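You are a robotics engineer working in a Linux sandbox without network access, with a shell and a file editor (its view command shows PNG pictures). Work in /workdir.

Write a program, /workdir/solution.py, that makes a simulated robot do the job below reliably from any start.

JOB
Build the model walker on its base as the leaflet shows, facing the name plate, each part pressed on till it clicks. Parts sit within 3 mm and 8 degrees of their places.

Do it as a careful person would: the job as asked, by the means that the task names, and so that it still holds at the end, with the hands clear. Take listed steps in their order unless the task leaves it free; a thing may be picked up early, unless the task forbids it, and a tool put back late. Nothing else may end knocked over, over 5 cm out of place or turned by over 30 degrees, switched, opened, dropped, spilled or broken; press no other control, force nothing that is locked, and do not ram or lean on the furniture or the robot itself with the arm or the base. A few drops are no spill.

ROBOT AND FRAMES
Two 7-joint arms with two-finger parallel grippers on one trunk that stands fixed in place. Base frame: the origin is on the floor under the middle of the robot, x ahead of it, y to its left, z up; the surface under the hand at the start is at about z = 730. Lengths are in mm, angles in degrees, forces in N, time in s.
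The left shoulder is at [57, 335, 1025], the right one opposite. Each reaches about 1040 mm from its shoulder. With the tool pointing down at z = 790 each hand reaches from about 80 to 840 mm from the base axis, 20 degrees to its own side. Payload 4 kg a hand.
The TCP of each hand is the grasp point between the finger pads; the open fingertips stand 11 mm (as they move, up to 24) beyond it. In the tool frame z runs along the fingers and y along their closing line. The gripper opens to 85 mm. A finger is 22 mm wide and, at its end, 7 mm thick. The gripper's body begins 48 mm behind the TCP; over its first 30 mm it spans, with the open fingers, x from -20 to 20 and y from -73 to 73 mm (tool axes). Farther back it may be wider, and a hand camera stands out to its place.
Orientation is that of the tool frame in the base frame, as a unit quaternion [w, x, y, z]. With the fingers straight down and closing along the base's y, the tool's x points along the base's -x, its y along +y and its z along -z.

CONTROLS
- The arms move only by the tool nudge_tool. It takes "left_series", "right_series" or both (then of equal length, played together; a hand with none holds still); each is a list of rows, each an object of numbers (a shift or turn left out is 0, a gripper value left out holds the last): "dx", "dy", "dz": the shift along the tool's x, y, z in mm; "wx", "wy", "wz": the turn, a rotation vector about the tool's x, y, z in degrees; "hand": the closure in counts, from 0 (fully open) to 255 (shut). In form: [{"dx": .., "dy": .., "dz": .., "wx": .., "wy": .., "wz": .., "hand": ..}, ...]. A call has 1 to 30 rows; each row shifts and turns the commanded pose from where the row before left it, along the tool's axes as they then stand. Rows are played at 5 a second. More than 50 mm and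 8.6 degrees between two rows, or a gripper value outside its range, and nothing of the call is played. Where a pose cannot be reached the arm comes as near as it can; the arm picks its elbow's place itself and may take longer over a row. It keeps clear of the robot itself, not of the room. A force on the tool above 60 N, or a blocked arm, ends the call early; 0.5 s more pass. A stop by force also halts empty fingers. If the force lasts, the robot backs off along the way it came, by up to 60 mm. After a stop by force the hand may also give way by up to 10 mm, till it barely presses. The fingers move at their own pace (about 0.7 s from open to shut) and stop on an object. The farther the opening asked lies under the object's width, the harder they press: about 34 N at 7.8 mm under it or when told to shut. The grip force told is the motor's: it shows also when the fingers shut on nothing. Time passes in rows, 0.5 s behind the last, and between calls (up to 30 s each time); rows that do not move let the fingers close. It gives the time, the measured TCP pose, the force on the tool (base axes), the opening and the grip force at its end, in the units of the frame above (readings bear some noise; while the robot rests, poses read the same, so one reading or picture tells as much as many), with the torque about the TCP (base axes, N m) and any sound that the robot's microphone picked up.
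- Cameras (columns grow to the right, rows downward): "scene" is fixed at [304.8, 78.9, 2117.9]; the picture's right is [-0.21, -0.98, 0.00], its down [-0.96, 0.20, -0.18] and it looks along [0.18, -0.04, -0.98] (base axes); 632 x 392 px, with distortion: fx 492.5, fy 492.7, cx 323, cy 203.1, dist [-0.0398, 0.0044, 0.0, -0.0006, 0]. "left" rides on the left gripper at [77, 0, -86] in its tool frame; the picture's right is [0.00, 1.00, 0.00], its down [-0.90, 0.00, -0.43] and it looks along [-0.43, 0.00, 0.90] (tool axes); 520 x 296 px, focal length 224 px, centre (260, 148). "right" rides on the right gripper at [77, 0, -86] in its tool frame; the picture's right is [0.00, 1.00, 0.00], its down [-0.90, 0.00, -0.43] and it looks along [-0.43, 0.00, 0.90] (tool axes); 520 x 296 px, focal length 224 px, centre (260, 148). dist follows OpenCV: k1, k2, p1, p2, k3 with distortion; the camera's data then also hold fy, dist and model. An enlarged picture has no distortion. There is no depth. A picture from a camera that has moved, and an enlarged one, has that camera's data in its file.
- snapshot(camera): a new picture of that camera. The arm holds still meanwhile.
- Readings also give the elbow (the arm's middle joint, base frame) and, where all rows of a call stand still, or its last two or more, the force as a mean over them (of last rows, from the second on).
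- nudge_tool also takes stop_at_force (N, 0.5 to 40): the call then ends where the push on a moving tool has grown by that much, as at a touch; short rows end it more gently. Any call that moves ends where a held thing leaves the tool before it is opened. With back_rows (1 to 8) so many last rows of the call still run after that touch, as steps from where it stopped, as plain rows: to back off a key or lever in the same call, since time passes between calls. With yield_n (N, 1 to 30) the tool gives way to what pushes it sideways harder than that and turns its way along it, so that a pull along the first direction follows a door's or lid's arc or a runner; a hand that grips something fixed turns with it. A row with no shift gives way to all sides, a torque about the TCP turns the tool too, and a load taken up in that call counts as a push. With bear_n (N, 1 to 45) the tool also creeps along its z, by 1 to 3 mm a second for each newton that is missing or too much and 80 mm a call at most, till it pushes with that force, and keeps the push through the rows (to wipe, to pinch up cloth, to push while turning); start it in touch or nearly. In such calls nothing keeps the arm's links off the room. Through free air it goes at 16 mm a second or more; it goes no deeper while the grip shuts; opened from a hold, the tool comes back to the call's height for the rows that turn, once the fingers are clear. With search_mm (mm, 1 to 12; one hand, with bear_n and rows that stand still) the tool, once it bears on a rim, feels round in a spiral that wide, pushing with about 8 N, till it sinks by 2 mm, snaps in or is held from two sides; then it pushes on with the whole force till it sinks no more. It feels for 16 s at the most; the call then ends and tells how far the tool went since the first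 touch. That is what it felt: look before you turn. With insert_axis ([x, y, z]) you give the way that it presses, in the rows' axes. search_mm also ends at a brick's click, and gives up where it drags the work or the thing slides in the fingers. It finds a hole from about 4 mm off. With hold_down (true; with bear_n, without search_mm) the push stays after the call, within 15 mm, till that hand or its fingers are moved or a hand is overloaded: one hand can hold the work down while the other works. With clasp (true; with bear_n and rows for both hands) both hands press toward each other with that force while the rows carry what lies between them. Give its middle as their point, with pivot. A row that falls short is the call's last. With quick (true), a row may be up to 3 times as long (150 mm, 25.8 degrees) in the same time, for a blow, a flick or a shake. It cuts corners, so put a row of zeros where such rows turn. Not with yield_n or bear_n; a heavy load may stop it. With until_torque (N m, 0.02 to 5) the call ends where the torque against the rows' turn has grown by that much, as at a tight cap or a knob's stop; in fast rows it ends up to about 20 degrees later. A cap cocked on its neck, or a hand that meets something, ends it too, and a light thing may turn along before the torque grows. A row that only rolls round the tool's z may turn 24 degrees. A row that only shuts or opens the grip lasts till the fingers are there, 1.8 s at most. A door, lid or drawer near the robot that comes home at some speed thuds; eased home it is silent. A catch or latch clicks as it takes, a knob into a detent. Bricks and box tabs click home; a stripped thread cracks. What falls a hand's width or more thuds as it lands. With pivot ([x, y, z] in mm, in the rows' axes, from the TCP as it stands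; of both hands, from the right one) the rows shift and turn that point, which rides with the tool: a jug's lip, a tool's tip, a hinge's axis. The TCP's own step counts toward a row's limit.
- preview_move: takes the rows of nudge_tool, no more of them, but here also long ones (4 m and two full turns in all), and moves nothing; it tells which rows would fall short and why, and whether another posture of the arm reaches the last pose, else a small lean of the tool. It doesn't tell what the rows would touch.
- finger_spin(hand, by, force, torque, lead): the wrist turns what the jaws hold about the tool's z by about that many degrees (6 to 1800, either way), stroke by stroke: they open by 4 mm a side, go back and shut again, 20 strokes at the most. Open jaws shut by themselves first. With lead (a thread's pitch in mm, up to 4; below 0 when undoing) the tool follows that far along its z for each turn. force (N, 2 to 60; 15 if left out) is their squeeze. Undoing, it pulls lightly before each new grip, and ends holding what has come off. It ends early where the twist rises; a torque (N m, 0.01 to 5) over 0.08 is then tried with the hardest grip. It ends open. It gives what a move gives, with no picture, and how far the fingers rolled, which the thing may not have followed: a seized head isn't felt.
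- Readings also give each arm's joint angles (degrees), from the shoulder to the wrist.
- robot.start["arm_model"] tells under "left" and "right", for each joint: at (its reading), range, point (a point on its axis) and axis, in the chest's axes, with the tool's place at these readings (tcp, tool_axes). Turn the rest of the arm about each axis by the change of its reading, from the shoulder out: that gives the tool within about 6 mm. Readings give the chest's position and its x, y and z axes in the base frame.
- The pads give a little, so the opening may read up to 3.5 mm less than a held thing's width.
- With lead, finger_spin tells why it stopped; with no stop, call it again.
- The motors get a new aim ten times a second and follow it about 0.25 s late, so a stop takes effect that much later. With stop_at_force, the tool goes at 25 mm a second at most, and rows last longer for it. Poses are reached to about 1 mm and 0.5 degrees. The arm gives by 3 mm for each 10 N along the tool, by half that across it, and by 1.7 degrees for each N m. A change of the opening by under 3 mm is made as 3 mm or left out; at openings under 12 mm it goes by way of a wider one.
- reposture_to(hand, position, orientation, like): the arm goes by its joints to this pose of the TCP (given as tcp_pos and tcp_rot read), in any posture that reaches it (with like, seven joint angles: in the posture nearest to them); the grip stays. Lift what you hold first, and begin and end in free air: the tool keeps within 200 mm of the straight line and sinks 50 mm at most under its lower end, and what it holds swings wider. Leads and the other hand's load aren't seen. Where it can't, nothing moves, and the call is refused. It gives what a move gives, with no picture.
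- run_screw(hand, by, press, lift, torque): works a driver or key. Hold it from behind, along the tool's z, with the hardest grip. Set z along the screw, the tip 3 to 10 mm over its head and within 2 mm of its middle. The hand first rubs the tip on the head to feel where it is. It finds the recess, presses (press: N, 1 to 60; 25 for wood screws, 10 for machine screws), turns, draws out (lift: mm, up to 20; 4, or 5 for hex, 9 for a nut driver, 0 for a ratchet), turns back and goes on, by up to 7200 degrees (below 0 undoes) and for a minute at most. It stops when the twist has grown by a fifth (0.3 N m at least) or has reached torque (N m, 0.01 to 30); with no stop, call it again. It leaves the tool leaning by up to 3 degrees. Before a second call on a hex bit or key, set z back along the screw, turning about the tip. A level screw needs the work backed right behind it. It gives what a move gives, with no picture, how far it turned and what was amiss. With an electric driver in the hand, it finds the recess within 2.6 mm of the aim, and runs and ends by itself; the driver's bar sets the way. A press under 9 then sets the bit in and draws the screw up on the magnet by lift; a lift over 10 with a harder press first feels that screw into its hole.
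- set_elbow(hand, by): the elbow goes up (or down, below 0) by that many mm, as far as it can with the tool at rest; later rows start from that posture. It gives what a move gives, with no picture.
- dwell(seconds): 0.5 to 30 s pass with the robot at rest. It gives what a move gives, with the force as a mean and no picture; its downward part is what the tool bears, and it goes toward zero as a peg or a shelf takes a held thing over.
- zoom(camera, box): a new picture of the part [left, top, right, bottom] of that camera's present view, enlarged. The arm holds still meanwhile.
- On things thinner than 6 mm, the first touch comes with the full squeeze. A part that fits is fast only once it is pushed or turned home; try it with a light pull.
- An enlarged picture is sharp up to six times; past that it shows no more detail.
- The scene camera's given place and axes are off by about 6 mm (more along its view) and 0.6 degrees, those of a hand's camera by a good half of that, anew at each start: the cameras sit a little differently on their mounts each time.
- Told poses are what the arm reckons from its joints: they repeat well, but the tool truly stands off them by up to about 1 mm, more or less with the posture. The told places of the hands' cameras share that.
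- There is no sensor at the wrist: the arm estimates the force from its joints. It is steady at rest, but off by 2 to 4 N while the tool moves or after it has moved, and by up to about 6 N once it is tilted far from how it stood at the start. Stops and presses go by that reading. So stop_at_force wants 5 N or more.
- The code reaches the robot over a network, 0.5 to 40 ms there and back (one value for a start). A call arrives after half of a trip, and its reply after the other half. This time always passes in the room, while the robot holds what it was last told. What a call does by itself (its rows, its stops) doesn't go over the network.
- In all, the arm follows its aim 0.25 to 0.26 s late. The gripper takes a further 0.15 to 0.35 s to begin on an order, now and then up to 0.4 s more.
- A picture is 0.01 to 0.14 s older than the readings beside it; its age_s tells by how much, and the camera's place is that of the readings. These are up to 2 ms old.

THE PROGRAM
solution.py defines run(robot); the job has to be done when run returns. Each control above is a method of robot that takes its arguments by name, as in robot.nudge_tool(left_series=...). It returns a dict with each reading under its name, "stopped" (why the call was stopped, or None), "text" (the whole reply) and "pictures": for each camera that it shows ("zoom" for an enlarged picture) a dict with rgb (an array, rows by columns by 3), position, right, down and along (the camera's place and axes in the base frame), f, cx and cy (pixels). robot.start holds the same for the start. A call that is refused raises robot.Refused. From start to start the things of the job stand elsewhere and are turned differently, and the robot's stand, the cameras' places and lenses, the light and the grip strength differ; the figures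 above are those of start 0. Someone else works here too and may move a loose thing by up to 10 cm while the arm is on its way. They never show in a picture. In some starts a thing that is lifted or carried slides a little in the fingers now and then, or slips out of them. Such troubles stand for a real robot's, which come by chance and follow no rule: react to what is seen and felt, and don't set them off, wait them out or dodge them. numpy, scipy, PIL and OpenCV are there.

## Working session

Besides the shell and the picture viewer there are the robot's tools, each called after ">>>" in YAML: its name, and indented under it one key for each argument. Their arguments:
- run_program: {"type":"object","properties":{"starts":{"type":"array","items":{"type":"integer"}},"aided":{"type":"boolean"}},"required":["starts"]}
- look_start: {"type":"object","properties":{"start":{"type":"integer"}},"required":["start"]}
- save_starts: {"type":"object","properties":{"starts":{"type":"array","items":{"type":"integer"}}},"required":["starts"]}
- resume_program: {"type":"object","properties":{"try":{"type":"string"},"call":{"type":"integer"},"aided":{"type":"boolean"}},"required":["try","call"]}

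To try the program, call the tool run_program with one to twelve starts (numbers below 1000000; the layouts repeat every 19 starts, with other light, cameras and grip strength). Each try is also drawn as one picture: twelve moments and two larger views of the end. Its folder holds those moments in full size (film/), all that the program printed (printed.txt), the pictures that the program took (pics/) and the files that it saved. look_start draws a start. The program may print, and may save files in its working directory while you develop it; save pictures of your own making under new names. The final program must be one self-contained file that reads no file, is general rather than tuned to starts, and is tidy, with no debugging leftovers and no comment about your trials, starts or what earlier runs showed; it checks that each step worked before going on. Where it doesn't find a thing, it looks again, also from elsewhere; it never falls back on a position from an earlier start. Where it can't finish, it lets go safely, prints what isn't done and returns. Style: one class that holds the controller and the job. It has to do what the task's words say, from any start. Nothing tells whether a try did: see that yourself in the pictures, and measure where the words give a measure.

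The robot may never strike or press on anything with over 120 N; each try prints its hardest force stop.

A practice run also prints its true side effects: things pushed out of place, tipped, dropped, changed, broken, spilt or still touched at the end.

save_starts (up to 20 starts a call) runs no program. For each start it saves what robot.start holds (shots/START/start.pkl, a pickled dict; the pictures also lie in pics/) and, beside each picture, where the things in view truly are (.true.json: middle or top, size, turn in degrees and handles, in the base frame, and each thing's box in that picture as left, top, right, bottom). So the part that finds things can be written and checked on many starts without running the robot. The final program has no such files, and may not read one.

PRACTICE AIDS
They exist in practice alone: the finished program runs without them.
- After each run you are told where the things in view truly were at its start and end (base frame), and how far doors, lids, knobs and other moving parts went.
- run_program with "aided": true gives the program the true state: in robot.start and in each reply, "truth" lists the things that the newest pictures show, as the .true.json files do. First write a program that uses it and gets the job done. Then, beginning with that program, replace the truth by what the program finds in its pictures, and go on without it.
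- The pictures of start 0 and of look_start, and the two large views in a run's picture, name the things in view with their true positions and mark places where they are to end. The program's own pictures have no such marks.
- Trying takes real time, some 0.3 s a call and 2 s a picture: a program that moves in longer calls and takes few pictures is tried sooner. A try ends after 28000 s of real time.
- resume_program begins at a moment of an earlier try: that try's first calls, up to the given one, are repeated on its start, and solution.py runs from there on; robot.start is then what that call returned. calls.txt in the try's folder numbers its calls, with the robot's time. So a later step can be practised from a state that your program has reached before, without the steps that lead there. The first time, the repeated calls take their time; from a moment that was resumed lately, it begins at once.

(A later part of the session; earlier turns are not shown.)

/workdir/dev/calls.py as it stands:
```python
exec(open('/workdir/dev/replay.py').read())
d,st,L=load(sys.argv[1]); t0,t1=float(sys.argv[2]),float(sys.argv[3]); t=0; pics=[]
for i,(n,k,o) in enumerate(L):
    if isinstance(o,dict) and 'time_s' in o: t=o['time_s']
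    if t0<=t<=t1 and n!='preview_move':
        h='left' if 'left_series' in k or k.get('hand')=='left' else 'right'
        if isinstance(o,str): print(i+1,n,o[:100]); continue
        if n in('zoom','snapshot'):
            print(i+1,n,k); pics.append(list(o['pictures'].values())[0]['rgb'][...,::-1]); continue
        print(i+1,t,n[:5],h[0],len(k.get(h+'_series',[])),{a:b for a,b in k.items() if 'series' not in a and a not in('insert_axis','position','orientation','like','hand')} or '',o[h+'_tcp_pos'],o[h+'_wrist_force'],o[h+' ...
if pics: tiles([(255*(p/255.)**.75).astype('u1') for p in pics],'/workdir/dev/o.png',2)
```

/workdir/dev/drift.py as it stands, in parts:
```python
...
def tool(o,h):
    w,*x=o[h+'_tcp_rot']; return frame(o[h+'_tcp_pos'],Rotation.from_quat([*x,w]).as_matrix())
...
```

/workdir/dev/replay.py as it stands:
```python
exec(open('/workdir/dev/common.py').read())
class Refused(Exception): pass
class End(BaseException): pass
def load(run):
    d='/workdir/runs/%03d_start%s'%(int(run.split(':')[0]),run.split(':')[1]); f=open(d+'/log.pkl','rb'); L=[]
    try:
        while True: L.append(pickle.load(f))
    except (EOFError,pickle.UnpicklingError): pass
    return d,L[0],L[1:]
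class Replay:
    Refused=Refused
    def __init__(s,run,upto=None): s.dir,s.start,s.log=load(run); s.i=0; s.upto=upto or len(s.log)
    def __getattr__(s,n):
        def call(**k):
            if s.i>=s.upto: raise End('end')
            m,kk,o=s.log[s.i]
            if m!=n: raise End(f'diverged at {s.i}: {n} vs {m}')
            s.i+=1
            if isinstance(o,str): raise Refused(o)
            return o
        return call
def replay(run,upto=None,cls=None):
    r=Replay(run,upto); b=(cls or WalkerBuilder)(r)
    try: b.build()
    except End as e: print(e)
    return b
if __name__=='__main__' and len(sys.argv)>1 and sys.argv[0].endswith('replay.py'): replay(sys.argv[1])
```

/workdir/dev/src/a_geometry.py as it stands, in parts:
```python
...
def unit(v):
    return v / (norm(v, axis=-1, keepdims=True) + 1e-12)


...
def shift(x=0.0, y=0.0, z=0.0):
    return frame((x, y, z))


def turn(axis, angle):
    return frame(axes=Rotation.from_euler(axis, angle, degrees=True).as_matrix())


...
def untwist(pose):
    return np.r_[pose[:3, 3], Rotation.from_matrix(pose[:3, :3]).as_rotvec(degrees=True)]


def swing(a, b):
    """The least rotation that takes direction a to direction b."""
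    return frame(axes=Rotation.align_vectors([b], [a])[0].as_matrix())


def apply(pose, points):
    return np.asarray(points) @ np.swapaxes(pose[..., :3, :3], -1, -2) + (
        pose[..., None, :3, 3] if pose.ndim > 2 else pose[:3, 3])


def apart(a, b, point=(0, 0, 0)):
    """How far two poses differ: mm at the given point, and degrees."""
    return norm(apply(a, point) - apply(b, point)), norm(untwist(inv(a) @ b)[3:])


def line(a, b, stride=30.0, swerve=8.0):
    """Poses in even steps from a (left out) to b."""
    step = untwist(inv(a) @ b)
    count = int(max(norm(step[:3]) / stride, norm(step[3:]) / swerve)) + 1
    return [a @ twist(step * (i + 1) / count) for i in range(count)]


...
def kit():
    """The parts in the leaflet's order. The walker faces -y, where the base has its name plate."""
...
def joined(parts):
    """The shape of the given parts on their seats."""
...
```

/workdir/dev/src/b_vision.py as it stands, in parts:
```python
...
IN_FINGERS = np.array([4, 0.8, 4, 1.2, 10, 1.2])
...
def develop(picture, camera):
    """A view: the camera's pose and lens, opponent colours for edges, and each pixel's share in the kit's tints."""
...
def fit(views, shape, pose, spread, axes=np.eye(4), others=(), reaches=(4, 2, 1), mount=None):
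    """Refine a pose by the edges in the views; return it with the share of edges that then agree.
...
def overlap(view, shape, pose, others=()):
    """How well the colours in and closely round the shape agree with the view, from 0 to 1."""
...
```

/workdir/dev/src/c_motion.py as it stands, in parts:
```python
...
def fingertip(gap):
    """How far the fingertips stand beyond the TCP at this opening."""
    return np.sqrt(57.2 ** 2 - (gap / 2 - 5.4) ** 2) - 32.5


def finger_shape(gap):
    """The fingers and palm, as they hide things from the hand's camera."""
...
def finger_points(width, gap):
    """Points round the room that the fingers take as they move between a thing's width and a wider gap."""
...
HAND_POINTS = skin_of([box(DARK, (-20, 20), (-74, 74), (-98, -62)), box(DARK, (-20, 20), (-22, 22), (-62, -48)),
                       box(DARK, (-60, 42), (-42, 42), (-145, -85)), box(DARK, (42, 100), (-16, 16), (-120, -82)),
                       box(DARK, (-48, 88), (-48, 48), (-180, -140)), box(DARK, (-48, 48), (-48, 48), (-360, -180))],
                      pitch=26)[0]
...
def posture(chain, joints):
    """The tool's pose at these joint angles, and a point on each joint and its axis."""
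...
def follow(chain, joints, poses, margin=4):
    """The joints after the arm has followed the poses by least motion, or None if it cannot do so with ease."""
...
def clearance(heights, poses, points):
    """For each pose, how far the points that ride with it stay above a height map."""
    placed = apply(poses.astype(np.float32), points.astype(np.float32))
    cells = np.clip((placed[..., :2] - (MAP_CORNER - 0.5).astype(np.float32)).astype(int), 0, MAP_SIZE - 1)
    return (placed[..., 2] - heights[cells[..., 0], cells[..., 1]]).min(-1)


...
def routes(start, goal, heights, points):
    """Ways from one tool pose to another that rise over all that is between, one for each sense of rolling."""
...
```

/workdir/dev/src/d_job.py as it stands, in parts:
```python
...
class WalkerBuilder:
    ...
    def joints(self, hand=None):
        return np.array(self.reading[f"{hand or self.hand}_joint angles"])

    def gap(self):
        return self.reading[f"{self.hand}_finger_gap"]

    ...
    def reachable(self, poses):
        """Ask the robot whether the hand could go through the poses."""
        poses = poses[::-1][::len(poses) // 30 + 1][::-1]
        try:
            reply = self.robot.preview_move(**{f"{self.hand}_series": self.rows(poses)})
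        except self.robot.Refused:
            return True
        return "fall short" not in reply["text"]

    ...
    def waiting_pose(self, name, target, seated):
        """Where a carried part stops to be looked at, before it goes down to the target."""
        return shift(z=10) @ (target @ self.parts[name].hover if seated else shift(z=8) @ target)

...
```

```bash
cd /workdir/dev && cat > an1.py <<'EOF'
exec(open('/workdir/dev/common.py').read())
D=pickle.load(open('g1.pkl','rb'))+pickle.load(open('g2.pkl','rb'))
K=kit()
def mkview(v):
    view=develop(v['picture'],Record(gains=v['gains'],correction=v['corr'])); view.tool=v['tool']; view.hiding=[(finger_shape(v['gap']),v['tool'])]; return view
def sight_axes(view,pt):
    return swing((0,0,1),unit(pt-view.pose[:3,3]))
if __name__=='__main__':
  for i,d in enumerate(D):
    v=d['views'][-1]; view=mkview(v); P=K[d['name']]; W=v['walker']
    heldpose=view.tool@inv(d['held']); g=view.tool@inv(d['grasp'])
    ax=sight_axes(view,apply(heldpose,P.centre))
    dd=(apply(heldpose,P.centre)-apply(g,P.centre))@ax[:3,:3]
    tilt=untwist(inv(W)@heldpose)[3:]
    s=f"{i:2d} {d['run']} {d['name'][:6]:6} stuck={'~' in d['trace']:d}{d['trace'].count('~'):3d} held-grasp(sight) {dd.round(1)} {apart(heldpose,g)[1]:.1f}deg"
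    par=[p for p in P.parents if p!='base']
    par=par if d['name']=='hip' else par[:1]
    for p in par:
        pose=W@K[p].seat
        others=[(K[o],W@K[o].seat) for o in d['built'] if o!=p]+[(P,heldpose)]
        ax=sight_axes(view,apply(pose,K[p].centre))
        q,ag=fit([view],K[p],pose,np.array([3,3,.02,1,1,1]),ax,others,(2,1.5,1))
        tip=apply(inv(K[p].seat),apply(P.seat,(0,0,0)) if d['name']!='hip' else apply(K[p].seat,K[p].crown))
        s+=f" | {p[:4]} {ag:.2f} {((apply(q,tip)-apply(pose,tip))@W[:3,:3]).round(1)} {untwist(inv(pose)@q)[3:].round(1)}"
    print(s)
EOF
python3 an1.py
```

```text
 0 15:1 bent l stuck=0  0 held-grasp(sight) [ 0.2 -0.2  0.2] 0.4deg
 1 15:1 straig stuck=1  6 held-grasp(sight) [0.4 0.4 0.6] 1.8deg
 2 15:1 hip    stuck=0  0 held-grasp(sight) [-1.   0.3 -0.7] 0.6deg | bent 0.68 [-0.3  0.5 -0.1] [-0.6 -0.4 -0.3] | stra 0.75 [-0.3 -0.3 -0.1] [ 0.3 -0.1  0. ]
 3 15:1 torso  stuck=1 12 held-grasp(sight) [-0.  -0.8  0.3] 1.0deg | hip 0.91 [-0.8  0.1  0.2] [ 0.   0.1 -0. ]
 4 15:1 claw a stuck=0  0 held-grasp(sight) [ 0.3 -0.   0.2] 1.5deg | tors 0.84 [0.  0.1 0. ] [ 0.1  0.1 -0.1]
 5 15:1 lamp a stuck=0  0 held-grasp(sight) [ 0.1 -0.4 -0.6] 1.2deg | tors 0.84 [ 0.2 -0.2  0.7] [-0.1 -1.6 -0.3]
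 6 15:1 head   stuck=0  0 held-grasp(sight) [-0.3 -0.1 -1.5] 4.0deg | tors 0.62 [ 0.1 -0.2 -0. ] [0.2 0.  0.7]
 7 15:2 bent l stuck=0  0 held-grasp(sight) [-0.1  0.3 -1.6] 0.7deg
 8 15:2 straig stuck=0  0 held-grasp(sight) [-0.3 -0.2  1.1] 0.7deg
 9 15:2 hip    stuck=0  0 held-grasp(sight) [-0.7 -0.  -1.1] 0.8deg | bent 0.71 [-0.6  0.6 -0.1] [-0.7 -0.3  0.7] | stra 0.75 [ 0.1 -0.2 -0.1] [0.1 0.1 0.7]
10 15:2 torso  stuck=0  0 held-grasp(sight) [ 0.3  0.4 -0.7] 0.5deg | hip 0.84 [-0.9  0.4 -0.3] [-0.  -0.2  0.1]
11 15:2 claw a stuck=0  0 held-grasp(sight) [-0.   0.6  0.4] 1.5deg | tors 0.85 [-0.  -0.   0.2] [ 0.   0.4 -0. ]
12 15:2 lamp a stuck=0  0 held-grasp(sight) [-0.1  0.4 -0.9] 0.7deg | tors 0.65 [-0.2 -0.2 -0.4] [ 0.6  0.6 -0.5]
13 15:2 head   stuck=0  0 held-grasp(sight) [ 0.2  0.3 -0.2] 2.0deg | tors 0.75 [ 0.2  0.3 -0. ] [-0.5  1.1 -0.1]
14 15:3 bent l stuck=0  0 held-grasp(sight) [-0.1 -0.4  0.5] 0.7deg
15 15:3 straig stuck=0  0 held-grasp(sight) [-0.   0.4  3.2] 0.9deg
16 15:3 hip    stuck=1 14 held-grasp(sight) [0.4 0.4 0.2] 1.1deg | bent 0.61 [ 0.3  0.3 -0.1] [-0.4  0.4 -0.1] | stra 0.00 [0. 0. 0.] [ 0. -0. -0.]
17 15:3 torso  stuck=0  0 held-grasp(sight) [-0.1 -0.6  0.1] 0.5deg | hip 0.80 [-0.9  0.   0.2] [-0.  -0.1 -0.1]
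18 15:3 claw a stuck=0  0 held-grasp(sight) [ 0.1 -0.   1.2] 1.4deg | tors 0.86 [ 0.  -0.1  0. ] [-0.   0.   0.1]
19 15:3 lamp a stuck=1 14 held-grasp(sight) [-0.4 -0.6  0.1] 1.2deg | tors 0.89 [-0.1  0.2  0.1] [ 0.2 -0.1  0.2]
20 15:3 lamp a stuck=0  0 held-grasp(sight) [-0.4 -0.5  0.1] 1.3deg | tors 0.89 [-0.   0.1 -0. ] [0.1 0.1 0.2]
21 15:3 head   stuck=1 14 held-grasp(sight) [-0.3  0.  -0.6] 4.2deg | tors 0.70 [0.3 0.  0. ] [ 0.   0.2 -0.1]
22 15:3 head   stuck=0  0 held-grasp(sight) [ 0.1 -0.3 -1.7] 7.2deg | tors 0.66 [ 0.2 -0.1 -0. ] [ 0.5 -0.  -0. ]
23 15:4 bent l stuck=0  0 held-grasp(sight) [ 1.2 -1.1 -0.6] 2.6deg
24 15:4 straig stuck=0  0 held-grasp(sight) [-0.6 -0.5  1.8] 0.6deg
25 15:4 hip    stuck=0  0 held-grasp(sight) [ 0.2  1.3 -1. ] 0.3deg | bent 0.69 [ 0.3  0.5 -0.2] [-0.7  0.6 -0.2] | stra 0.75 [-0.3 -0.1 -0.1] [ 0.1 -0.2  0. ]
26 15:4 torso  stuck=0  0 held-grasp(sight) [ 0.2  1.  -0.5] 0.3deg | hip 0.00 [0. 0. 0.] [-0.  0.  0.]
27 15:4 claw a stuck=0  0 held-grasp(sight) [0.4 1.  0.7] 1.3deg | tors 0.88 [-0.   0.1  0.1] [ 0.1  0.2 -0.1]
28 15:4 lamp a stuck=0  0 held-grasp(sight) [-0.1  0.4 -0.7] 0.6deg | tors 0.79 [ 0.3  1.  -0.2] [1.3 0.3 1.2]
29 15:4 head   stuck=0  0 held-grasp(sight) [ 0.  -0.5  0.5] 3.1deg | tors 0.76 [-0.1 -0.1 -0. ] [ 0.4  0.1 -0.1]
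30 16:3 bent l stuck=0  0 held-grasp(sight) [ 0.2 -0.6  0.9] 0.8deg
31 16:3 straig stuck=0  0 held-grasp(sight) [ 0.3 -0.3  0.2] 0.7deg
32 16:3 hip    stuck=0  0 held-grasp(sight) [0.4 0.2 0.2] 1.1deg | bent 0.70 [ 0.2  0.3 -0.1] [-0.4  0.4 -0.5] | stra 0.00 [0. 0. 0.] [-0.  0.  0.]
33 16:3 torso  stuck=0  0 held-grasp(sight) [-0.1 -0.3  0.4] 0.3deg | hip 0.83 [-0.2 -0.1  0.1] [-0.  -0.   0.1]
34 16:3 claw a stuck=0  0 held-grasp(sight) [-0.2 -0.9  1.2] 1.3deg | tors 0.85 [ 0.  -0.1  0. ] [-0.1  0.   0.1]
35 16:3 lamp a stuck=0  0 held-grasp(sight) [ 0.1  0.1 -0.1] 0.5deg | tors 0.63 [-0.1 -0.2  0.2] [-0.9 -0.1  0.1]
36 16:3 head   stuck=0  0 held-grasp(sight) [ 0.6 -0.2 -1.4] 3.9deg | tors 0.76 [ 0.1 -0.1 -0. ] [ 0.4  0.1 -0.1]
37 16:5 bent l stuck=0  0 held-grasp(sight) [ 0.5  1.  -0.6] 1.0deg
38 16:5 straig stuck=1 11 held-grasp(sight) [ 0.7  0.1 -0.6] 0.7deg
39 16:5 hip    stuck=1 14 held-grasp(sight) [ 0.1  0.5 -0.2] 0.2deg | bent 0.73 [-0.5  0.4 -0.1] [-0.4 -0.3  0.1] | stra 0.63 [-0.1 -0.1 -0. ] [ 0.2 -0.4  0.5]
40 16:5 hip    stuck=1  3 held-grasp(sight) [ 0.1 -0.2 -1.5] 2.7deg | bent 0.65 [-1.3  0.5 -0.1] [-0.5 -0.9  0.3] | stra 0.72 [ 0.2 -0.4 -0. ] [ 0.4 -0.1  1.3]
41 16:5 torso  stuck=1 10 held-grasp(sight) [0.2 0.4 0.5] 0.4deg | hip 0.85 [ 0.1 -0.   0. ] [0. 0. 0.]
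42 16:5 claw a stuck=0  0 held-grasp(sight) [-0.1  0.   1.1] 0.4deg | tors 0.81 [-0.1 -0.4  0.2] [0.2 0.3 0.6]
43 16:5 lamp a stuck=0  0 held-grasp(sight) [ 0.4  0.9 -2.2] 0.3deg | tors 0.84 [0.1 0.2 0.4] [ 0.2 -0.9  0.2]
44 16:5 head   stuck=0  0 held-grasp(sight) [-0.4  0.1 -1.1] 3.0deg | tors 0.78 [ 0.1 -0.  -0.1] [0.5 0.9 0.1]
45 16:6 bent l stuck=0  0 held-grasp(sight) [0.2 0.5 0.7] 0.5deg
46 16:6 straig stuck=0  0 held-grasp(sight) [0.5 0.9 0.3] 0.2deg
47 16:6 hip    stuck=1 11 held-grasp(sight) [-0.5 -0.4 -1.5] 0.4deg | bent 0.70 [ 0.2  0.5 -0.1] [-0.6  0.4  0.1] | stra 0.83 [-0.1 -0.7 -0. ] [ 0.  -0.3 -0. ]
48 16:6 torso  stuck=0  0 held-grasp(sight) [-0.7 -0.5  0.3] 0.6deg | hip 0.00 [0. 0. 0.] [ 0. -0. -0.]
49 16:6 claw a stuck=0  0 held-grasp(sight) [-0.5 -0.1  0.2] 1.7deg | tors 0.89 [ 0. -0.  0.] [-0.  0.  0.]
50 16:6 lamp a stuck=0  0 held-grasp(sight) [ 0.2 -0.1 -0.5] 1.5deg | tors 0.88 [ 0.  -0.1 -0. ] [-0.1  0.  -0.1]
51 16:6 head   stuck=0  0 held-grasp(sight) [-0.2  0.4  0. ] 1.3deg | tors 0.76 [-0.1 -0.  -0. ] [ 0.5  0.  -0.5]
52 16:7 bent l stuck=0  0 held-grasp(sight) [-1.2 -0.3  1. ] 1.2deg
53 16:7 straig stuck=0  0 held-grasp(sight) [ 1.2  1.  -1.9] 3.1deg
54 16:7 hip    stuck=0  0 held-grasp(sight) [ 0.1  0.7 -0.3] 0.8deg | bent 0.76 [ 0.6  0.1 -0.1] [-0.   0.5  0.2] | stra 0.65 [-0.4 -0.2 -0.1] [ 0.3 -0.4  0.4]
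55 16:7 torso  stuck=0  0 held-grasp(sight) [-0.   0.2 -0.5] 1.1deg | hip 0.39 [ 0.2 -0.1  0.1] [-0.2 -0.1 -0.3]
56 16:7 claw a stuck=0  0 held-grasp(sight) [ 0.5  0.5 -1.4] 0.3deg | tors 0.86 [ 0.   0.1 -0.2] [ 0.7 -0.3  0.1]
57 16:7 lamp a stuck=0  0 held-grasp(sight) [1.3 0.8 0.6] 2.3deg | tors 0.82 [ 0.  -0.1  0.3] [ 0.3 -0.7 -0.3]
58 16:7 head   stuck=1 14 held-grasp(sight) [-0.6  0.1 -3.5] 1.2deg | tors 0.78 [ 0.3  0.1 -0.1] [0.4 0.1 0.2]
59 16:7 head   stuck=1 14 held-grasp(sight) [-1.8 -0.6  3.5] 2.6deg | tors 0.61 [-0.  -0.1  0.1] [ 0.9 -0.3  0.7]
60 16:7 head   stuck=1 14 held-grasp(sight) [-1.8 -0.7  3.4] 3.4deg | tors 0.64 [ 0.1  0.3 -0.1] [-1.8 -0.8  0.1]
```

```bash
cd /workdir/dev && cat > an2.py <<'EOF'
src=open('/workdir/dev/an1.py').read().split("if __name__")[0]; exec(src)
for i,d in enumerate(D):
    st=d['steps']; o=[untwist(inv(d['seat'])@t@inv(d['held'])) for t,f,h in st]
    cam=apply(inv(d['seat']),d['views'][-1]['pose'][:3,3]); 
    if '~' in d['trace']:
        print(i,d['run'],d['name'],'cam',unit(cam).round(2),'air',o[2][:3].round(1),'touch',o[3].round(1),'end',o[-2][:3].round(1),d['clicked'])
        print('    ',' '.join(f'{a[0]:.1f},{a[1]:.1f},{a[2]:.1f}' for a in o[4:22]))
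print([ (i,np.hypot(*untwist(inv(d['seat'])@d['steps'][3][0]@inv(d['held']))[:2]).round(1).item()) for i,d in enumerate(D) if '~' not in d['trace']])
EOF
python3 an2.py
```

```text
1 15:1 straight leg cam [ 0.26 -0.07  0.96] air [-0.1  0.6 10. ] touch [ 0.1 -0.4  9.2  0.   0.1 -0.1] end [-0.6 -1.6  0.7] True
     0.1,-0.4,7.7 0.2,-0.2,7.4 0.1,-0.2,7.3 -0.1,-0.6,7.1 -0.1,-0.6,7.0 -0.0,-0.7,6.5 -0.0,-0.8,6.4 0.0,-0.4,6.4 -0.2,-0.7,6.4 -0.2,-0.6,6.3 -0.3,-0.9,5.8 -0.2,-1.0,5.3 -0.6,-1.4,4.6 -0.6,-1.6,0.7 -0.8,-1.5,0.7
3 15:1 torso cam [0.25 0.03 0.97] air [-0.5 -0.5 10.3] touch [0.7 0.  8.8 0.2 0.  0.2] end [ 0.5  0.7 -0.4] True
     0.9,-0.1,8.8 1.0,-0.4,8.8 0.9,-0.8,8.9 1.4,-0.7,8.7 1.6,-0.2,8.6 1.2,0.0,8.6 0.9,-0.1,8.9 0.7,-0.7,9.0 1.8,-2.1,8.6 2.7,-1.9,8.8 2.7,-1.5,8.7 2.2,0.2,8.8 1.0,0.7,8.8 -0.2,1.4,6.5 0.1,1.3,6.4 -0.1,1.3,6.0 -0.1,1.2,5.7 0.4,1.1,4.7
16 15:3 hip cam [-0.32 -0.02  0.95] air [-0.1 -0.3 12.3] touch [-0.3  0.2  9.5  0.1 -0.1 -0.1] end [-0.4 -0.5  0.1] True
     -0.1,0.0,8.8 -0.1,-0.2,8.7 -0.4,-0.4,8.6 -0.4,-1.0,8.5 0.0,-0.9,8.6 0.0,-0.6,8.6 -0.2,-0.3,8.7 -0.6,-0.5,8.6 -0.6,-0.7,8.6 -0.3,-1.0,8.3 0.5,-0.9,8.6 1.1,-0.5,9.0 1.1,0.4,8.9 0.2,0.5,8.8 -0.9,0.2,8.5 -1.4,-0.5,8.5 -0.9,-1.0,8.4 -0.6,-1.0,8.4
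19 15:3 lamp arm cam [0.38 0.02 0.92] air [ 0.2 -0.5  9.4] touch [ 0.9 -0.2  7.1 -0.2 -0.1  0.2] end [ 3.  -2.5  5.7] False
     0.7,-0.3,7.0 0.9,-0.6,6.8 1.1,-1.6,6.9 1.4,-1.2,6.8 1.4,-0.2,6.9 0.7,0.4,7.1 0.6,0.1,7.1 0.6,-1.0,7.1 1.7,-2.7,6.8 2.5,-2.5,6.7 2.2,-0.1,6.8 1.6,0.7,7.0 1.1,1.4,6.9 -0.2,0.4,7.2 -0.2,-0.8,7.3 0.9,-2.9,6.9 0.4,-1.3,7.2 0.6,-1.1,7.0
21 15:3 head cam [ 0.   -0.24  0.97] air [-0.3  0.2 11.7] touch [-0.6 -0.3 11.3  0.1 -0.1  0.1] end [-2.7 -5.7  8.9] False
     -0.6,-0.4,11.3 -0.6,-0.9,11.0 -0.7,-2.1,11.1 -0.4,-1.6,11.0 -0.4,-0.8,11.0 -0.9,0.0,10.8 -1.6,-1.1,10.9 -1.9,-1.9,10.9 -1.3,-3.0,10.9 -0.4,-1.9,10.8 -0.4,-0.3,10.9 -0.4,0.5,10.9 -1.3,0.8,10.7 -2.2,0.0,10.6 -3.2,-1.8,10.3 -3.1,-2.8,10.5 -2.2,-0.8,10.3 -2.0,-1.0,10.3
38 16:5 straight leg cam [ 0.27 -0.07  0.96] air [ 0.2  0.3 10.4] touch [ 0.1  0.3  8.4  0.1  0.2 -0.2] end [ 1.3 -1.5 -0.8] True
     -0.5,0.6,8.4 -0.4,0.6,8.5 -0.8,0.6,8.5 -1.0,0.7,8.4 -1.0,0.6,8.6 -0.4,0.2,8.2 -0.3,0.1,8.2 -0.3,0.2,8.2 -2.4,0.6,8.5 -2.5,0.2,8.4 -1.9,-1.3,8.3 -0.3,-2.2,8.4 1.6,-1.6,6.0 1.6,-1.7,6.0 1.4,-1.7,5.5 1.5,-1.6,5.5 1.6,-1.4,4.3 1.6,-1.4,3.9
39 16:5 hip cam [-0.02  0.33  0.94] air [ 0.2 -0.7 10.1] touch [-0.1 -0.6  9.1 -0.  -0.3 -0.3] end [-3.1  1.3  6. ] False
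     -0.2,-0.6,9.0 -0.5,-0.5,8.9 -0.9,-0.4,8.6 -1.7,-0.3,8.8 -1.5,-0.5,8.8 -0.6,-0.7,9.0 -0.4,-0.5,9.0 -1.0,0.1,8.8 -1.1,0.1,8.7 -2.4,-0.1,8.9 -2.2,-0.3,9.0 -1.1,-1.0,8.8 -0.1,-0.8,9.0 0.7,-0.2,8.9 0.5,0.2,9.0 -1.0,0.4,8.8 -2.2,0.7,9.1 -1.0,0.4,8.7
40 16:5 hip cam [0.02 0.34 0.94] air [ 0.7 -0.3 11.2] touch [ 0.6  0.4  9.  -0.1 -0.1 -0.1] end [-0.5 -0.1  0.4] True
     0.0,0.3,8.5 -0.2,0.2,8.2 -0.4,0.3,8.1 -1.0,0.2,8.0 -0.7,0.0,7.9 0.0,-0.4,6.6 0.0,-0.1,6.6 0.1,0.1,6.5 -0.3,0.0,6.4 -0.5,0.1,4.8 -0.8,0.2,4.4 -0.5,0.1,3.7 -0.5,-0.1,0.4 0.5,-0.3,0.4
41 16:5 torso cam [-0.29  0.    0.96] air [ 0.2 -0.4 11.2] touch [-0.3  0.5  9.5  0.  -0.1  0.3] end [ 0.4 -1.  -0.1] True
     -0.4,0.1,9.2 -0.6,0.1,9.2 -1.2,0.7,9.0 -1.7,0.6,9.2 -1.3,0.3,9.2 -0.5,0.0,9.1 -0.4,0.3,9.0 -0.7,0.6,9.2 -1.1,0.8,9.2 -2.0,0.7,9.1 -1.8,0.5,9.2 -1.2,-0.2,9.2 1.0,-1.9,6.9 1.0,-1.7,6.9 1.0,-1.6,6.3 1.2,-1.5,6.1 0.7,-1.1,4.9 0.5,-1.2,4.5
47 16:6 hip cam [-0.29 -0.01  0.96] air [ 1.   0.3 10.2] touch [ 1.5  0.3 10.   0.1  0.   0.2] end [ 0.7 -0.7  0.9] True
     1.2,0.2,9.9 1.8,0.7,10.1 1.6,1.1,10.1 1.3,1.1,10.0 0.5,-0.1,9.8 1.4,-0.4,9.8 2.5,-0.0,9.7 2.6,0.4,9.7 2.2,1.2,9.6 0.8,1.4,9.7 0.8,1.3,9.7 0.7,0.1,9.3 1.1,-1.9,8.3 1.4,-1.5,8.1 2.0,-0.8,7.7 1.4,-0.5,6.5 1.4,-0.7,6.0 1.3,-0.5,5.4
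58 16:7 head cam [0.02 0.29 0.96] air [-0.3  0.  12.2] touch [-0.3  0.7 12.   0.2  0.1 -0.1] end [-2.4  4.3 11.1] False
     -0.4,0.5,12.0 -1.2,0.6,11.7 -1.3,1.5,11.7 -1.6,1.5,11.6 -1.6,0.5,11.7 -1.4,-0.0,11.7 -1.1,0.2,11.8 -1.0,0.8,11.7 -1.1,2.5,11.7 -1.7,3.0,11.7 -1.7,1.5,11.8 -2.1,0.7,11.6 -1.5,-0.1,11.7 -1.2,-0.5,11.6 -0.2,-0.0,11.8 -0.5,1.5,11.7 -0.9,0.9,11.9 -1.3,1.2,11.9
59 16:7 head cam [-0.02 -0.49  0.87] air [ 0.2  0.2 10. ] touch [ 0.2  0.1  7.7 -0.3 -0.1 -0.4] end [-1.1  2.8  7.3] False
     -0.2,0.2,7.6 -0.4,0.6,7.6 -0.6,0.8,7.8 -0.8,2.0,7.6 -0.7,1.8,7.7 -1.0,0.8,7.6 -0.7,-0.2,7.8 -0.3,-0.1,7.8 -0.4,0.8,7.6 -0.4,2.8,7.6 -1.0,3.3,7.6 -1.7,2.1,7.8 -1.4,-0.1,7.6 -0.7,-1.0,7.7 -0.0,-1.4,7.7 0.4,0.2,7.6 0.2,1.4,7.8 -0.3,1.3,8.0
60 16:7 head cam [-0.01 -0.51  0.86] air [ 0.   0.3 10.5] touch [ 0.3 -0.2  8.1 -0.  -0.1 -0.2] end [ 0.   2.1 -1.2] True
     0.1,-0.1,7.9 -0.1,0.1,7.9 -0.2,1.1,7.8 -0.6,1.7,8.0 -0.7,0.3,7.9 -0.5,-0.3,8.0 0.0,-0.4,8.0 0.1,0.3,7.9 0.1,2.6,7.9 -0.8,2.7,7.8 -1.2,1.0,7.9 -1.3,-0.4,8.0 -0.6,-1.3,8.0 0.2,-1.6,8.0 0.9,-0.5,8.1 1.1,1.3,6.0 0.9,1.4,5.9 0.9,1.6,5.3
[(0, 0.4), (2, 0.6), (4, 0.7), (5, 1.3), (6, 0.5), (7, 0.4), (8, 0.6), (9, 0.8), (10, 0.5), (11, 0.1), (12, 1.8), (13, 0.6), (14, 0.2), (15, 0.7), (17, 0.4), (18, 0.5), (20, 0.7), (22, 0.5), (23, 0.1), (24, 0.2), (25, 0.6), (26, 0.2), (27, 0.6), (28, 0.5), (29, 0.5), (30, 0.5), (31, 0.2), (32, 0.2), (33, 0.8), (34, 0.2), (35, 0.9), (36, 0.6), (37, 0.4), (42, 0.7), (43, 1.0), (44, 1.3), (45, 0.4), (46, 0.8), (48, 0.9), (49, 0.7), (50, 0.4), (51, 0.2), (52, 0.1), (53, 0.7), (54, 0.8), (55, 0.7), (56, 0.4), (57, 0.3)]
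```

```bash
cd /workdir/dev && cat > pv.py <<'EOF'
exec(open('/workdir/dev/replay.py').read())
for run in sys.argv[1:]:
    d,st,L=load(run); t=0
    for i,(n,k,o) in enumerate(L):
        if isinstance(o,str): print(run,i+1,t,n,'REFUSED',o[:150]); continue
        t=o.get('time_s',t)
        if n=='preview_move' and 'fall short' in o['text']: print(run,i+1,t,o['text'][:330].replace('\n',' '))
EOF
python3 pv.py 15:1 15:2 15:3 15:4 16:3 16:5 16:6 16:7; python3 calls.py 15:4 250 267 | cut -c1-200
```

```text
202 250.9 nudge l 1  [654.6, 79.6, 801.8] [-1.8, -3.2, 2.3] [0.45, -0.09, 0.8] 38.1  
203 zoom {'camera': 'left', 'box': [164, 104, 336, 202]}
204 252.1 nudge l 1  [662.6, 83.7, 789.0] [-1.4, -1.4, -0.5] [0.29, -0.35, 0.57] 38.1  
205 zoom {'camera': 'left', 'box': [184, 126, 309, 197]}
206 254.2 nudge l 5 {'stop_at_force': 9} [680.1, 79.9, 766.8] [-1.4, -2.9, 0.7] [0.47, -0.36, 0.78] 38.1  
207 254.9 nudge l 1  [680.5, 80.9, 765.6] [-0.1, -1.5, 1.2] [0.23, -0.16, 0.49] 38.1  
208 256.3 nudge l 1  [680.5, 80.8, 765.7] [-0.4, -1.6, 1.4] [0.22, -0.15, 0.47] 22.1  
210 261.1 nudge l 19  [585.5, 30.9, 811.9] [-1.0, -0.6, 0.7] [0.22, -0.12, 0.3] 22.1  
211 263.7 nudge l 10 {'stop_at_force': 5} [584.9, 30.7, 790.3] [-2.1, -1.7, 3.5] [0.47, -0.24, 0.41] 22.1  stopped in row 10 (left hand): the force on the tool changed by as much as was asked; the com
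212 264.8 nudge l 1  [584.9, 30.7, 790.2] [-1.9, -1.9, 2.5] [0.5, -0.26, 0.42] 34.4  
213 266.0 nudge l 3  [584.8, 60.9, 807.8] [-0.2, -1.6, 0.1] [0.12, -0.25, 0.1] 34.4  
```

```bash
cd /workdir/dev && cat > carrydbg.py <<'EOF'
exec(open('/workdir/dev/replay.py').read())
class G(WalkerBuilder):
    def say(s,t): pass
    def carry(s,target,seated):
        try: super().carry(target,seated)
        except RuntimeError:
            goal=s.waiting_pose(s.held.name,target,seated)@s.held.tool; ch=s.chains[s.hand]
            load=apply(inv(s.held.tool), s.parts[s.held.name].shell[::12]); g=s.ground(s.held.name)
            print('joints',s.joints(),'\n',ch.range.T)
            for poses in routes(s.aims[s.hand],goal,g.wide,np.vstack([HAND_POINTS,finger_points(s.gap(),s.gap())[::2],load])):
                j=s.joints()
                for i,p in enumerate(poses):
                    j2=follow(ch,j,[p])
                    if j2 is None:
                        j3=follow(ch,j,[p],-30); print(i,len(poses),p[:3,3],j,j3,posture(ch,j)[1][[3,5]]); break
                    j=j2
                print([follow(ch,s.joints(),poses,m) is not None for m in (2,0,-3,-10)])
            raise End('x')
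    def fits(s,name,pose,tool,width):
        r=super().fits(name,pose,tool,width)
        if not r:
            goal, ground = pose @ tool, s.ground(name)
            print('fits',name,clearance(ground.close, goal, finger_points(width, min(width + 8, 85))),clearance(ground.wide, goal, HAND_POINTS),follow(s.chains[s.hand], s.joints(), line(s.tool(), goal), 1))
        return r
replay(sys.argv[1],cls=G)
EOF
(python3 carrydbg.py 15:1 > c1.txt 2>&1 &); python3 carrydbg.py 15:4; sleep 15; cat c1.txt
```

```text
joints [ 43.8  54.8  29.6 100.3  51.8 -14.6 104.6] 
 [[-175. -126. -175.    2. -175. -117. -175.]
 [ 175.  126.  175.  145.  175.  117.  175.]]
3 17 [665.45  71.46 790.03] [16.51 48.76 -6.72 97.58 72.74  0.34 91.92] None [[ 364.49  245.59 1302.76]
 [ 517.45  155.56 1043.22]]
[False, False, False, False]
16 36 [643.79  57.58 813.25] [ 18.91  50.04  12.45  86.61 117.46 -43.07 170.85] [ 17.34  50.59  11.02  85.08 119.32 -45.3  177.26] [[ 367.79  230.6  1294.03]
 [ 588.1   220.07 1069.95]]
[False, False, False, False]
x
joints [  27.3   55.8  -26.    98.7  -16.3   -5.3 -129.9] 
 [[-175. -126. -175.    2. -175. -117. -175.]
 [ 175.  126.  175.  145.  175.  117.  175.]]
12 20 [478.93 -50.29 805.61] [   0.56   58.28  -31.31   94.78  -41.48   34.2  -167.64] [   0.25   58.38  -28.95   93.46  -42.46   39.14 -173.56] [[ 416.03  333.15 1248.85]
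 [ 531.27  163.59 1010.39]]
[False, False, False, False]
23 29 [479.89 -10.47 819.37] [-22.28  95.61 -91.45  88.08  51.49  56.97  17.94] None [[ 443.31  500.3   990.06]
 [ 573.33  214.28 1003.45]]
[False, False, False, False]
x
```

```bash
cd /workdir/dev && cat > an3.py <<'EOF'
src=open('/workdir/dev/an1.py').read().split("if __name__")[0]; exec(src)
def judge(view,P,pose,spread,axes,others):
    pose,ag=fit([view],P,pose,spread,axes,others,(4,2,1)); return pose,overlap(view,P,pose,others)+.6*ag
rng=np.random.default_rng(0)
for i,d in enumerate(D):
    if i in (20,22,40,59,60): continue
    v=d['views'][-1]; view=mkview(v); P=K[d['name']]; W=v['walker']
    others=[(joined([K[o] for o in d['built']]),W)]
    g=view.tool@inv(d['grasp']); ax=sight_axes(view,apply(g,P.centre))
    T=np.array([3,3,.02,.05,.05,.1])
    t,st=judge(view,P,g,T,ax,others); l,sl=judge(view,P,g,IN_FINGERS,view.tool,others)
    cur=view.tool@inv(d['held'])
    s=f"{i:2d} {d['run']} {d['name'][:6]:6} {'S' if '~' in d['trace'] else ' '} {st:.2f} {sl-st:+.2f} t-g {np.round(apart(t,g,P.centre),1)} l-g {np.round(apart(l,g,P.centre),1)} t-cur {((t-cur)[:3,3]@W[:3,:3]).round(1)} |"
    pinch=view.tool@shift(z=fingertip(d['width'])-8)
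    for dz,a in ((3,0),(0,5),(0,-10)):
        g2=pinch@shift(z=-dz)@turn('y',a)@inv(pinch)@g
        t2,st2=judge(view,P,g2,T,ax,others); l2,sl2=judge(view,P,g2,IN_FINGERS,view.tool,others)
        s+=f" {sl2-st2:+.2f} {norm((t2-t)[:2,3]):.1f} {norm((l2-t)[:2,3]):.1f} |"
    print(s)
EOF
python3 an3.py
```

```text
 0 15:1 bent l   1.24 +0.02 t-g [0.1 0. ] l-g [0.2 0.4] t-cur [-0.2  0.1  0.2] | +0.05 0.4 0.3 | +0.15 6.7 6.9 | +0.02 10.7 8.9 |
 1 15:1 straig S 1.15 +0.15 t-g [0.5 0. ] l-g [0.8 1.8] t-cur [2.1 0.1 0.2] | +0.25 0.9 2.0 | +0.21 5.4 2.1 | +0.13 11.0 7.0 |
 2 15:1 hip      1.47 +0.00 t-g [1.1 0. ] l-g [1.3 0.5] t-cur [-0.2  0.1 -0.6] | +0.04 0.8 0.2 | +0.14 0.9 0.2 | +0.23 2.3 0.2 |
 3 15:1 torso  S 1.44 +0.02 t-g [1. 0.] l-g [0.9 0.9] t-cur [ 0.2 -0.6  0.3] | +0.13 1.0 0.6 | +0.11 2.5 0.6 | +0.17 5.3 0.6 |
 4 15:1 claw a   1.32 +0.06 t-g [0.3 0. ] l-g [0.3 1.4] t-cur [-0.6 -0.3  0.6] | +0.03 0.7 0.5 | +0.24 0.3 0.5 | +0.03 1.8 0.9 |
 5 15:1 lamp a   1.27 +0.02 t-g [0.3 0. ] l-g [0.7 1.2] t-cur [ 0.  -0.1 -0.3] | -0.00 0.8 0.1 | +0.15 1.0 0.2 | +0.06 0.9 1.7 |
 6 15:1 head     1.29 +0.04 t-g [0.4 0. ] l-g [1.4 3.7] t-cur [-0.  -0.4 -1.5] | +0.10 0.6 0.4 | +0.14 1.2 0.4 | -0.00 2.2 0.4 |
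 7 15:2 bent l   1.32 +0.06 t-g [0.4 0.1] l-g [1.5 0.7] t-cur [-0.1  0.5 -1.5] | +0.01 0.5 0.5 | +0.25 4.8 0.5 | +0.09 11.5 15.1 |
 8 15:2 straig   1.32 +0.02 t-g [0.3 0. ] l-g [1.1 0.6] t-cur [ 0.1 -0.2  1.1] | +0.06 0.6 0.2 | +0.42 5.6 0.3 | +0.10 10.9 8.5 |
 9 15:2 hip      1.47 +0.03 t-g [0.8 0.1] l-g [1.3 0.8] t-cur [-0.   0.3 -1. ] | +0.04 0.9 0.3 | +0.15 0.8 0.3 | +0.30 2.3 0.3 |
10 15:2 torso    1.44 +0.01 t-g [0.4 0.1] l-g [0.8 0.5] t-cur [ 0.4 -0.2 -0.6] | +0.07 1.0 0.5 | +0.08 2.5 0.5 | +0.15 5.5 0.5 |
11 15:2 claw a   1.34 +0.03 t-g [0.5 0. ] l-g [0.7 1.5] t-cur [-0.4 -0.1  0.6] | +0.06 0.9 0.4 | +0.28 0.5 0.4 | +0.01 1.4 2.0 |
12 15:2 lamp a   1.41 +0.01 t-g [0.4 0. ] l-g [0.9 0.7] t-cur [ 0.4  0.  -0.9] | +0.04 1.1 0.4 | +0.23 0.7 0.4 | +0.28 2.2 0.4 |
13 15:2 head     1.43 +0.01 t-g [0.4 0. ] l-g [0.4 1.9] t-cur [-0.3 -0.2 -0.2] | +0.05 1.0 0.3 | +0.05 1.2 0.3 | +0.09 2.9 0.4 |
14 15:3 bent l   1.25 +0.04 t-g [0.2 0. ] l-g [0.6 0.6] t-cur [-0.2 -0.5  0.5] | +0.08 0.5 0.5 | -0.13 6.0 6.4 | +0.09 10.7 8.6 |
15 15:3 straig   1.14 +0.06 t-g [0.3 0.1] l-g [0.3 0.7] t-cur [-0.2 -0.4  3.1] | +0.04 0.7 0.6 | -0.05 5.3 6.0 | +0.06 11.5 7.3 |
16 15:3 hip    S 1.42 +0.02 t-g [0.4 0. ] l-g [0.6 1.2] t-cur [0.1 0.2 0.2] | +0.06 0.9 0.7 | +0.08 1.5 0.5 | +0.18 3.1 0.4 |
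17 15:3 torso    1.48 +0.00 t-g [0.5 0.1] l-g [0.6 0.5] t-cur [-0.2 -0.1  0.1] | +0.13 0.9 0.2 | +0.09 2.5 0.2 | +0.17 5.2 0.2 |
18 15:3 claw a   1.36 +0.05 t-g [0.1 0. ] l-g [1.  1.4] t-cur [-0.7 -0.1  1.4] | +0.08 0.8 0.6 | +0.26 0.6 0.6 | +0.03 1.5 1.0 |
19 15:3 lamp a S 1.28 +0.04 t-g [0.6 0. ] l-g [0.7 1.3] t-cur [ 0.3 -0.1  0.3] | +0.03 1.0 0.3 | +0.20 0.4 0.4 | +0.02 1.3 0.6 |
21 15:3 head   S 1.32 +0.02 t-g [0.4 0. ] l-g [0.5 3.9] t-cur [ 0.1 -0.7 -0.6] | +0.11 0.5 0.7 | +0.09 1.1 0.6 | -0.00 2.1 0.7 |
23 15:4 bent l   1.21 +0.15 t-g [0.7 0.1] l-g [1.7 2.6] t-cur [ 0.2 -2.2 -0.8] | +0.20 0.3 2.2 | +0.42 5.7 2.2 | +0.10 10.9 12.3 |
24 15:4 straig   1.24 +0.11 t-g [0.8 0. ] l-g [1.9 0.5] t-cur [ 0.  -0.4  1.7] | +0.10 0.7 0.3 | +0.56 5.6 0.4 | +0.10 11.2 13.4 |
25 15:4 hip      1.51 +0.01 t-g [1.2 0. ] l-g [1.6 0.2] t-cur [ 0.4 -0.1 -0.9] | +0.05 0.9 0.4 | +0.14 0.9 0.4 | +0.17 2.9 0.4 |
26 15:4 torso    1.49 -0.00 t-g [1. 0.] l-g [1.1 0.2] t-cur [ 0.3 -0.1 -0.4] | +0.10 1.0 0.3 | +0.09 2.4 0.3 | +0.15 5.4 0.3 |
27 15:4 claw a   1.39 +0.02 t-g [1.1 0. ] l-g [1.3 1.2] t-cur [-0.6 -0.2  1. ] | +0.05 0.9 0.6 | +0.29 0.4 0.6 | +0.03 1.5 1.6 |
28 15:4 lamp a   1.45 +0.02 t-g [0.6 0. ] l-g [0.8 0.8] t-cur [ 0.2  0.  -0.6] | +0.06 0.9 0.3 | +0.20 0.7 0.2 | +0.30 2.1 0.2 |
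29 15:4 head     1.35 +0.02 t-g [0.4 0. ] l-g [0.5 3.3] t-cur [ 0.1 -0.7  0.5] | +0.08 0.5 0.6 | +0.06 1.0 0.7 | -0.01 2.2 0.8 |
30 16:3 bent l   1.31 +0.01 t-g [0.3 0. ] l-g [1.  0.6] t-cur [-0.4 -0.1  1. ] | +0.04 0.4 0.5 | -0.03 6.3 6.5 | +0.04 10.3 9.2 |
31 16:3 straig   1.35 +0.01 t-g [0.4 0. ] l-g [0.5 0.6] t-cur [-0.1  0.   0.2] | +0.04 0.6 0.1 | +0.48 5.6 0.1 | +0.10 11.2 8.9 |
32 16:3 hip      1.48 +0.01 t-g [0.3 0. ] l-g [0.4 0.9] t-cur [0.1 0.2 0.2] | +0.10 0.8 0.2 | +0.10 0.5 0.2 | +0.05 3.0 0.2 |
33 16:3 torso    1.47 +0.01 t-g [0.3 0.1] l-g [0.5 0.3] t-cur [ 0.  -0.1  0.4] | +0.14 0.9 0.1 | +0.12 2.6 0.1 | +0.18 5.2 0.1 |
34 16:3 claw a   1.37 +0.04 t-g [0.9 0. ] l-g [1.5 1.2] t-cur [-0.9 -0.   1.4] | +0.09 0.8 0.8 | +0.01 0.4 0.6 | +0.07 1.5 0.6 |
35 16:3 lamp a   1.36 +0.00 t-g [0.1 0. ] l-g [0.1 0.5] t-cur [ 0.1 -0.1  0. ] | +0.07 1.2 0.1 | +0.20 0.6 0.1 | +0.02 0.6 0.6 |
36 16:3 head     1.34 +0.02 t-g [0.5 0. ] l-g [1.3 3.7] t-cur [ 0.1 -0.4 -1.3] | +0.08 0.6 0.4 | +0.04 1.1 0.4 | +0.04 2.1 0.4 |
37 16:5 bent l   1.28 +0.04 t-g [0.8 0. ] l-g [1.3 0.9] t-cur [-0.8  0.4 -0.5] | +0.06 0.4 0.8 | +0.00 5.1 4.5 | +0.13 10.8 7.6 |
38 16:5 straig S 1.29 +0.04 t-g [0.6 0. ] l-g [0.9 0.7] t-cur [-0.7  0.  -0.5] | +0.01 0.7 0.7 | +0.21 5.6 2.6 | +0.05 10.9 9.7 |
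39 16:5 hip    S 1.52 +0.00 t-g [0.5 0. ] l-g [0.5 0.2] t-cur [ 0.  -0.1 -0.2] | +0.08 1.0 0.1 | +0.07 0.8 0.1 | +0.26 2.0 0.1 |
41 16:5 torso  S 1.43 +0.03 t-g [0.4 0.1] l-g [0.6 0.4] t-cur [-0.2  0.   0.4] | +0.16 1.1 0.2 | +0.14 2.5 0.2 | +0.18 5.3 0.2 |
42 16:5 claw a   1.33 +0.02 t-g [0.2 0. ] l-g [1.  0.5] t-cur [0.8 0.2 0.8] | +0.10 1.9 0.7 | +0.26 1.0 0.7 | -0.02 2.1 1.5 |
43 16:5 lamp a   1.40 +0.05 t-g [1. 0.] l-g [2.4 0.3] t-cur [-0.2  0.2 -2.3] | -0.00 0.2 0.3 | +0.11 1.7 1.6 | +0.03 1.2 1.0 |
44 16:5 head     1.29 +0.01 t-g [0.6 0. ] l-g [1.2 3. ] t-cur [-0.3 -0.2 -1.1] | +0.02 1.0 0.2 | +0.04 1.4 0.2 | +0.01 2.9 0.6 |
45 16:6 bent l   1.38 +0.01 t-g [0.6 0. ] l-g [0.8 0.4] t-cur [-0.1  0.3  0.6] | +0.06 0.7 0.3 | +0.34 5.6 1.0 | +0.04 11.2 9.4 |
46 16:6 straig   1.36 +0.00 t-g [1. 0.] l-g [1.  0.2] t-cur [-0.   0.   0.3] | +0.05 0.7 0.1 | +0.13 5.5 3.4 | +0.08 11.0 9.0 |
47 16:6 hip    S 1.46 +0.05 t-g [0.7 0.1] l-g [1.7 0.4] t-cur [ 0.6 -0.1 -1.4] | +0.03 1.0 0.6 | +0.15 1.1 0.6 | +0.19 2.6 0.6 |
48 16:6 torso    1.48 +0.01 t-g [0.9 0.1] l-g [0.9 0.6] t-cur [-0.1 -0.3  0.2] | +0.13 0.9 0.3 | +0.11 2.5 0.3 | +0.17 5.2 0.3 |
49 16:6 claw a   1.31 +0.06 t-g [0.5 0.1] l-g [0.5 1.6] t-cur [-0.1 -0.2  0.5] | +0.12 0.8 0.3 | +0.23 0.7 0.3 | +0.05 1.1 0.1 |
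50 16:6 lamp a   1.29 +0.08 t-g [0.3 0. ] l-g [0.6 1.5] t-cur [-0.  -0.5 -0.2] | +0.04 1.0 0.5 | +0.21 0.6 0.3 | +0.03 1.3 0.3 |
51 16:6 head     1.36 +0.01 t-g [0.5 0. ] l-g [0.4 1.3] t-cur [-0.1  0.3  0. ] | +0.02 1.0 0.2 | +0.07 1.2 0.3 | +0.18 1.8 0.2 |
52 16:7 bent l   1.28 +0.05 t-g [1.2 0. ] l-g [1.4 1.1] t-cur [-0.1  0.5  0.9] | +0.08 0.7 0.4 | +0.43 5.6 0.4 | -0.03 11.4 10.7 |
53 16:7 straig   1.26 +0.13 t-g [0.7 0. ] l-g [2.2 3. ] t-cur [ 0.5  2.4 -1.9] | +0.18 0.6 2.5 | +0.04 5.5 6.8 | +0.07 11.1 10.2 |
54 16:7 hip      1.47 +0.00 t-g [0.8 0. ] l-g [0.8 0.7] t-cur [-0.1 -0.  -0.3] | +0.08 1.0 0.1 | +0.12 0.7 0.1 | +0.25 2.0 0.1 |
55 16:7 torso    1.37 +0.02 t-g [0. 0.] l-g [0.5 1. ] t-cur [ 0.6 -0.2 -0.4] | +0.11 1.0 0.6 | +0.10 2.2 0.6 | +0.30 4.3 0.6 |
56 16:7 claw a   1.43 +0.01 t-g [0.6 0. ] l-g [1.3 0.2] t-cur [-0.5 -0.1 -1.3] | -0.01 0.9 0.4 | +0.18 0.8 0.4 | +0.27 2.1 0.3 |
57 16:7 lamp a   1.17 +0.25 t-g [0.2 0. ] l-g [1.5 2.5] t-cur [ 0.5 -0.  -0. ] | -0.01 0.6 1.0 | +0.15 1.1 0.5 | +0.06 1.6 1.0 |
58 16:7 head   S 1.33 +0.00 t-g [0.4 0. ] l-g [3.4 1. ] t-cur [-0.3 -1.6 -3.2] | +0.01 1.1 1.9 | +0.02 1.3 1.8 | +0.08 1.9 0.4 |
```

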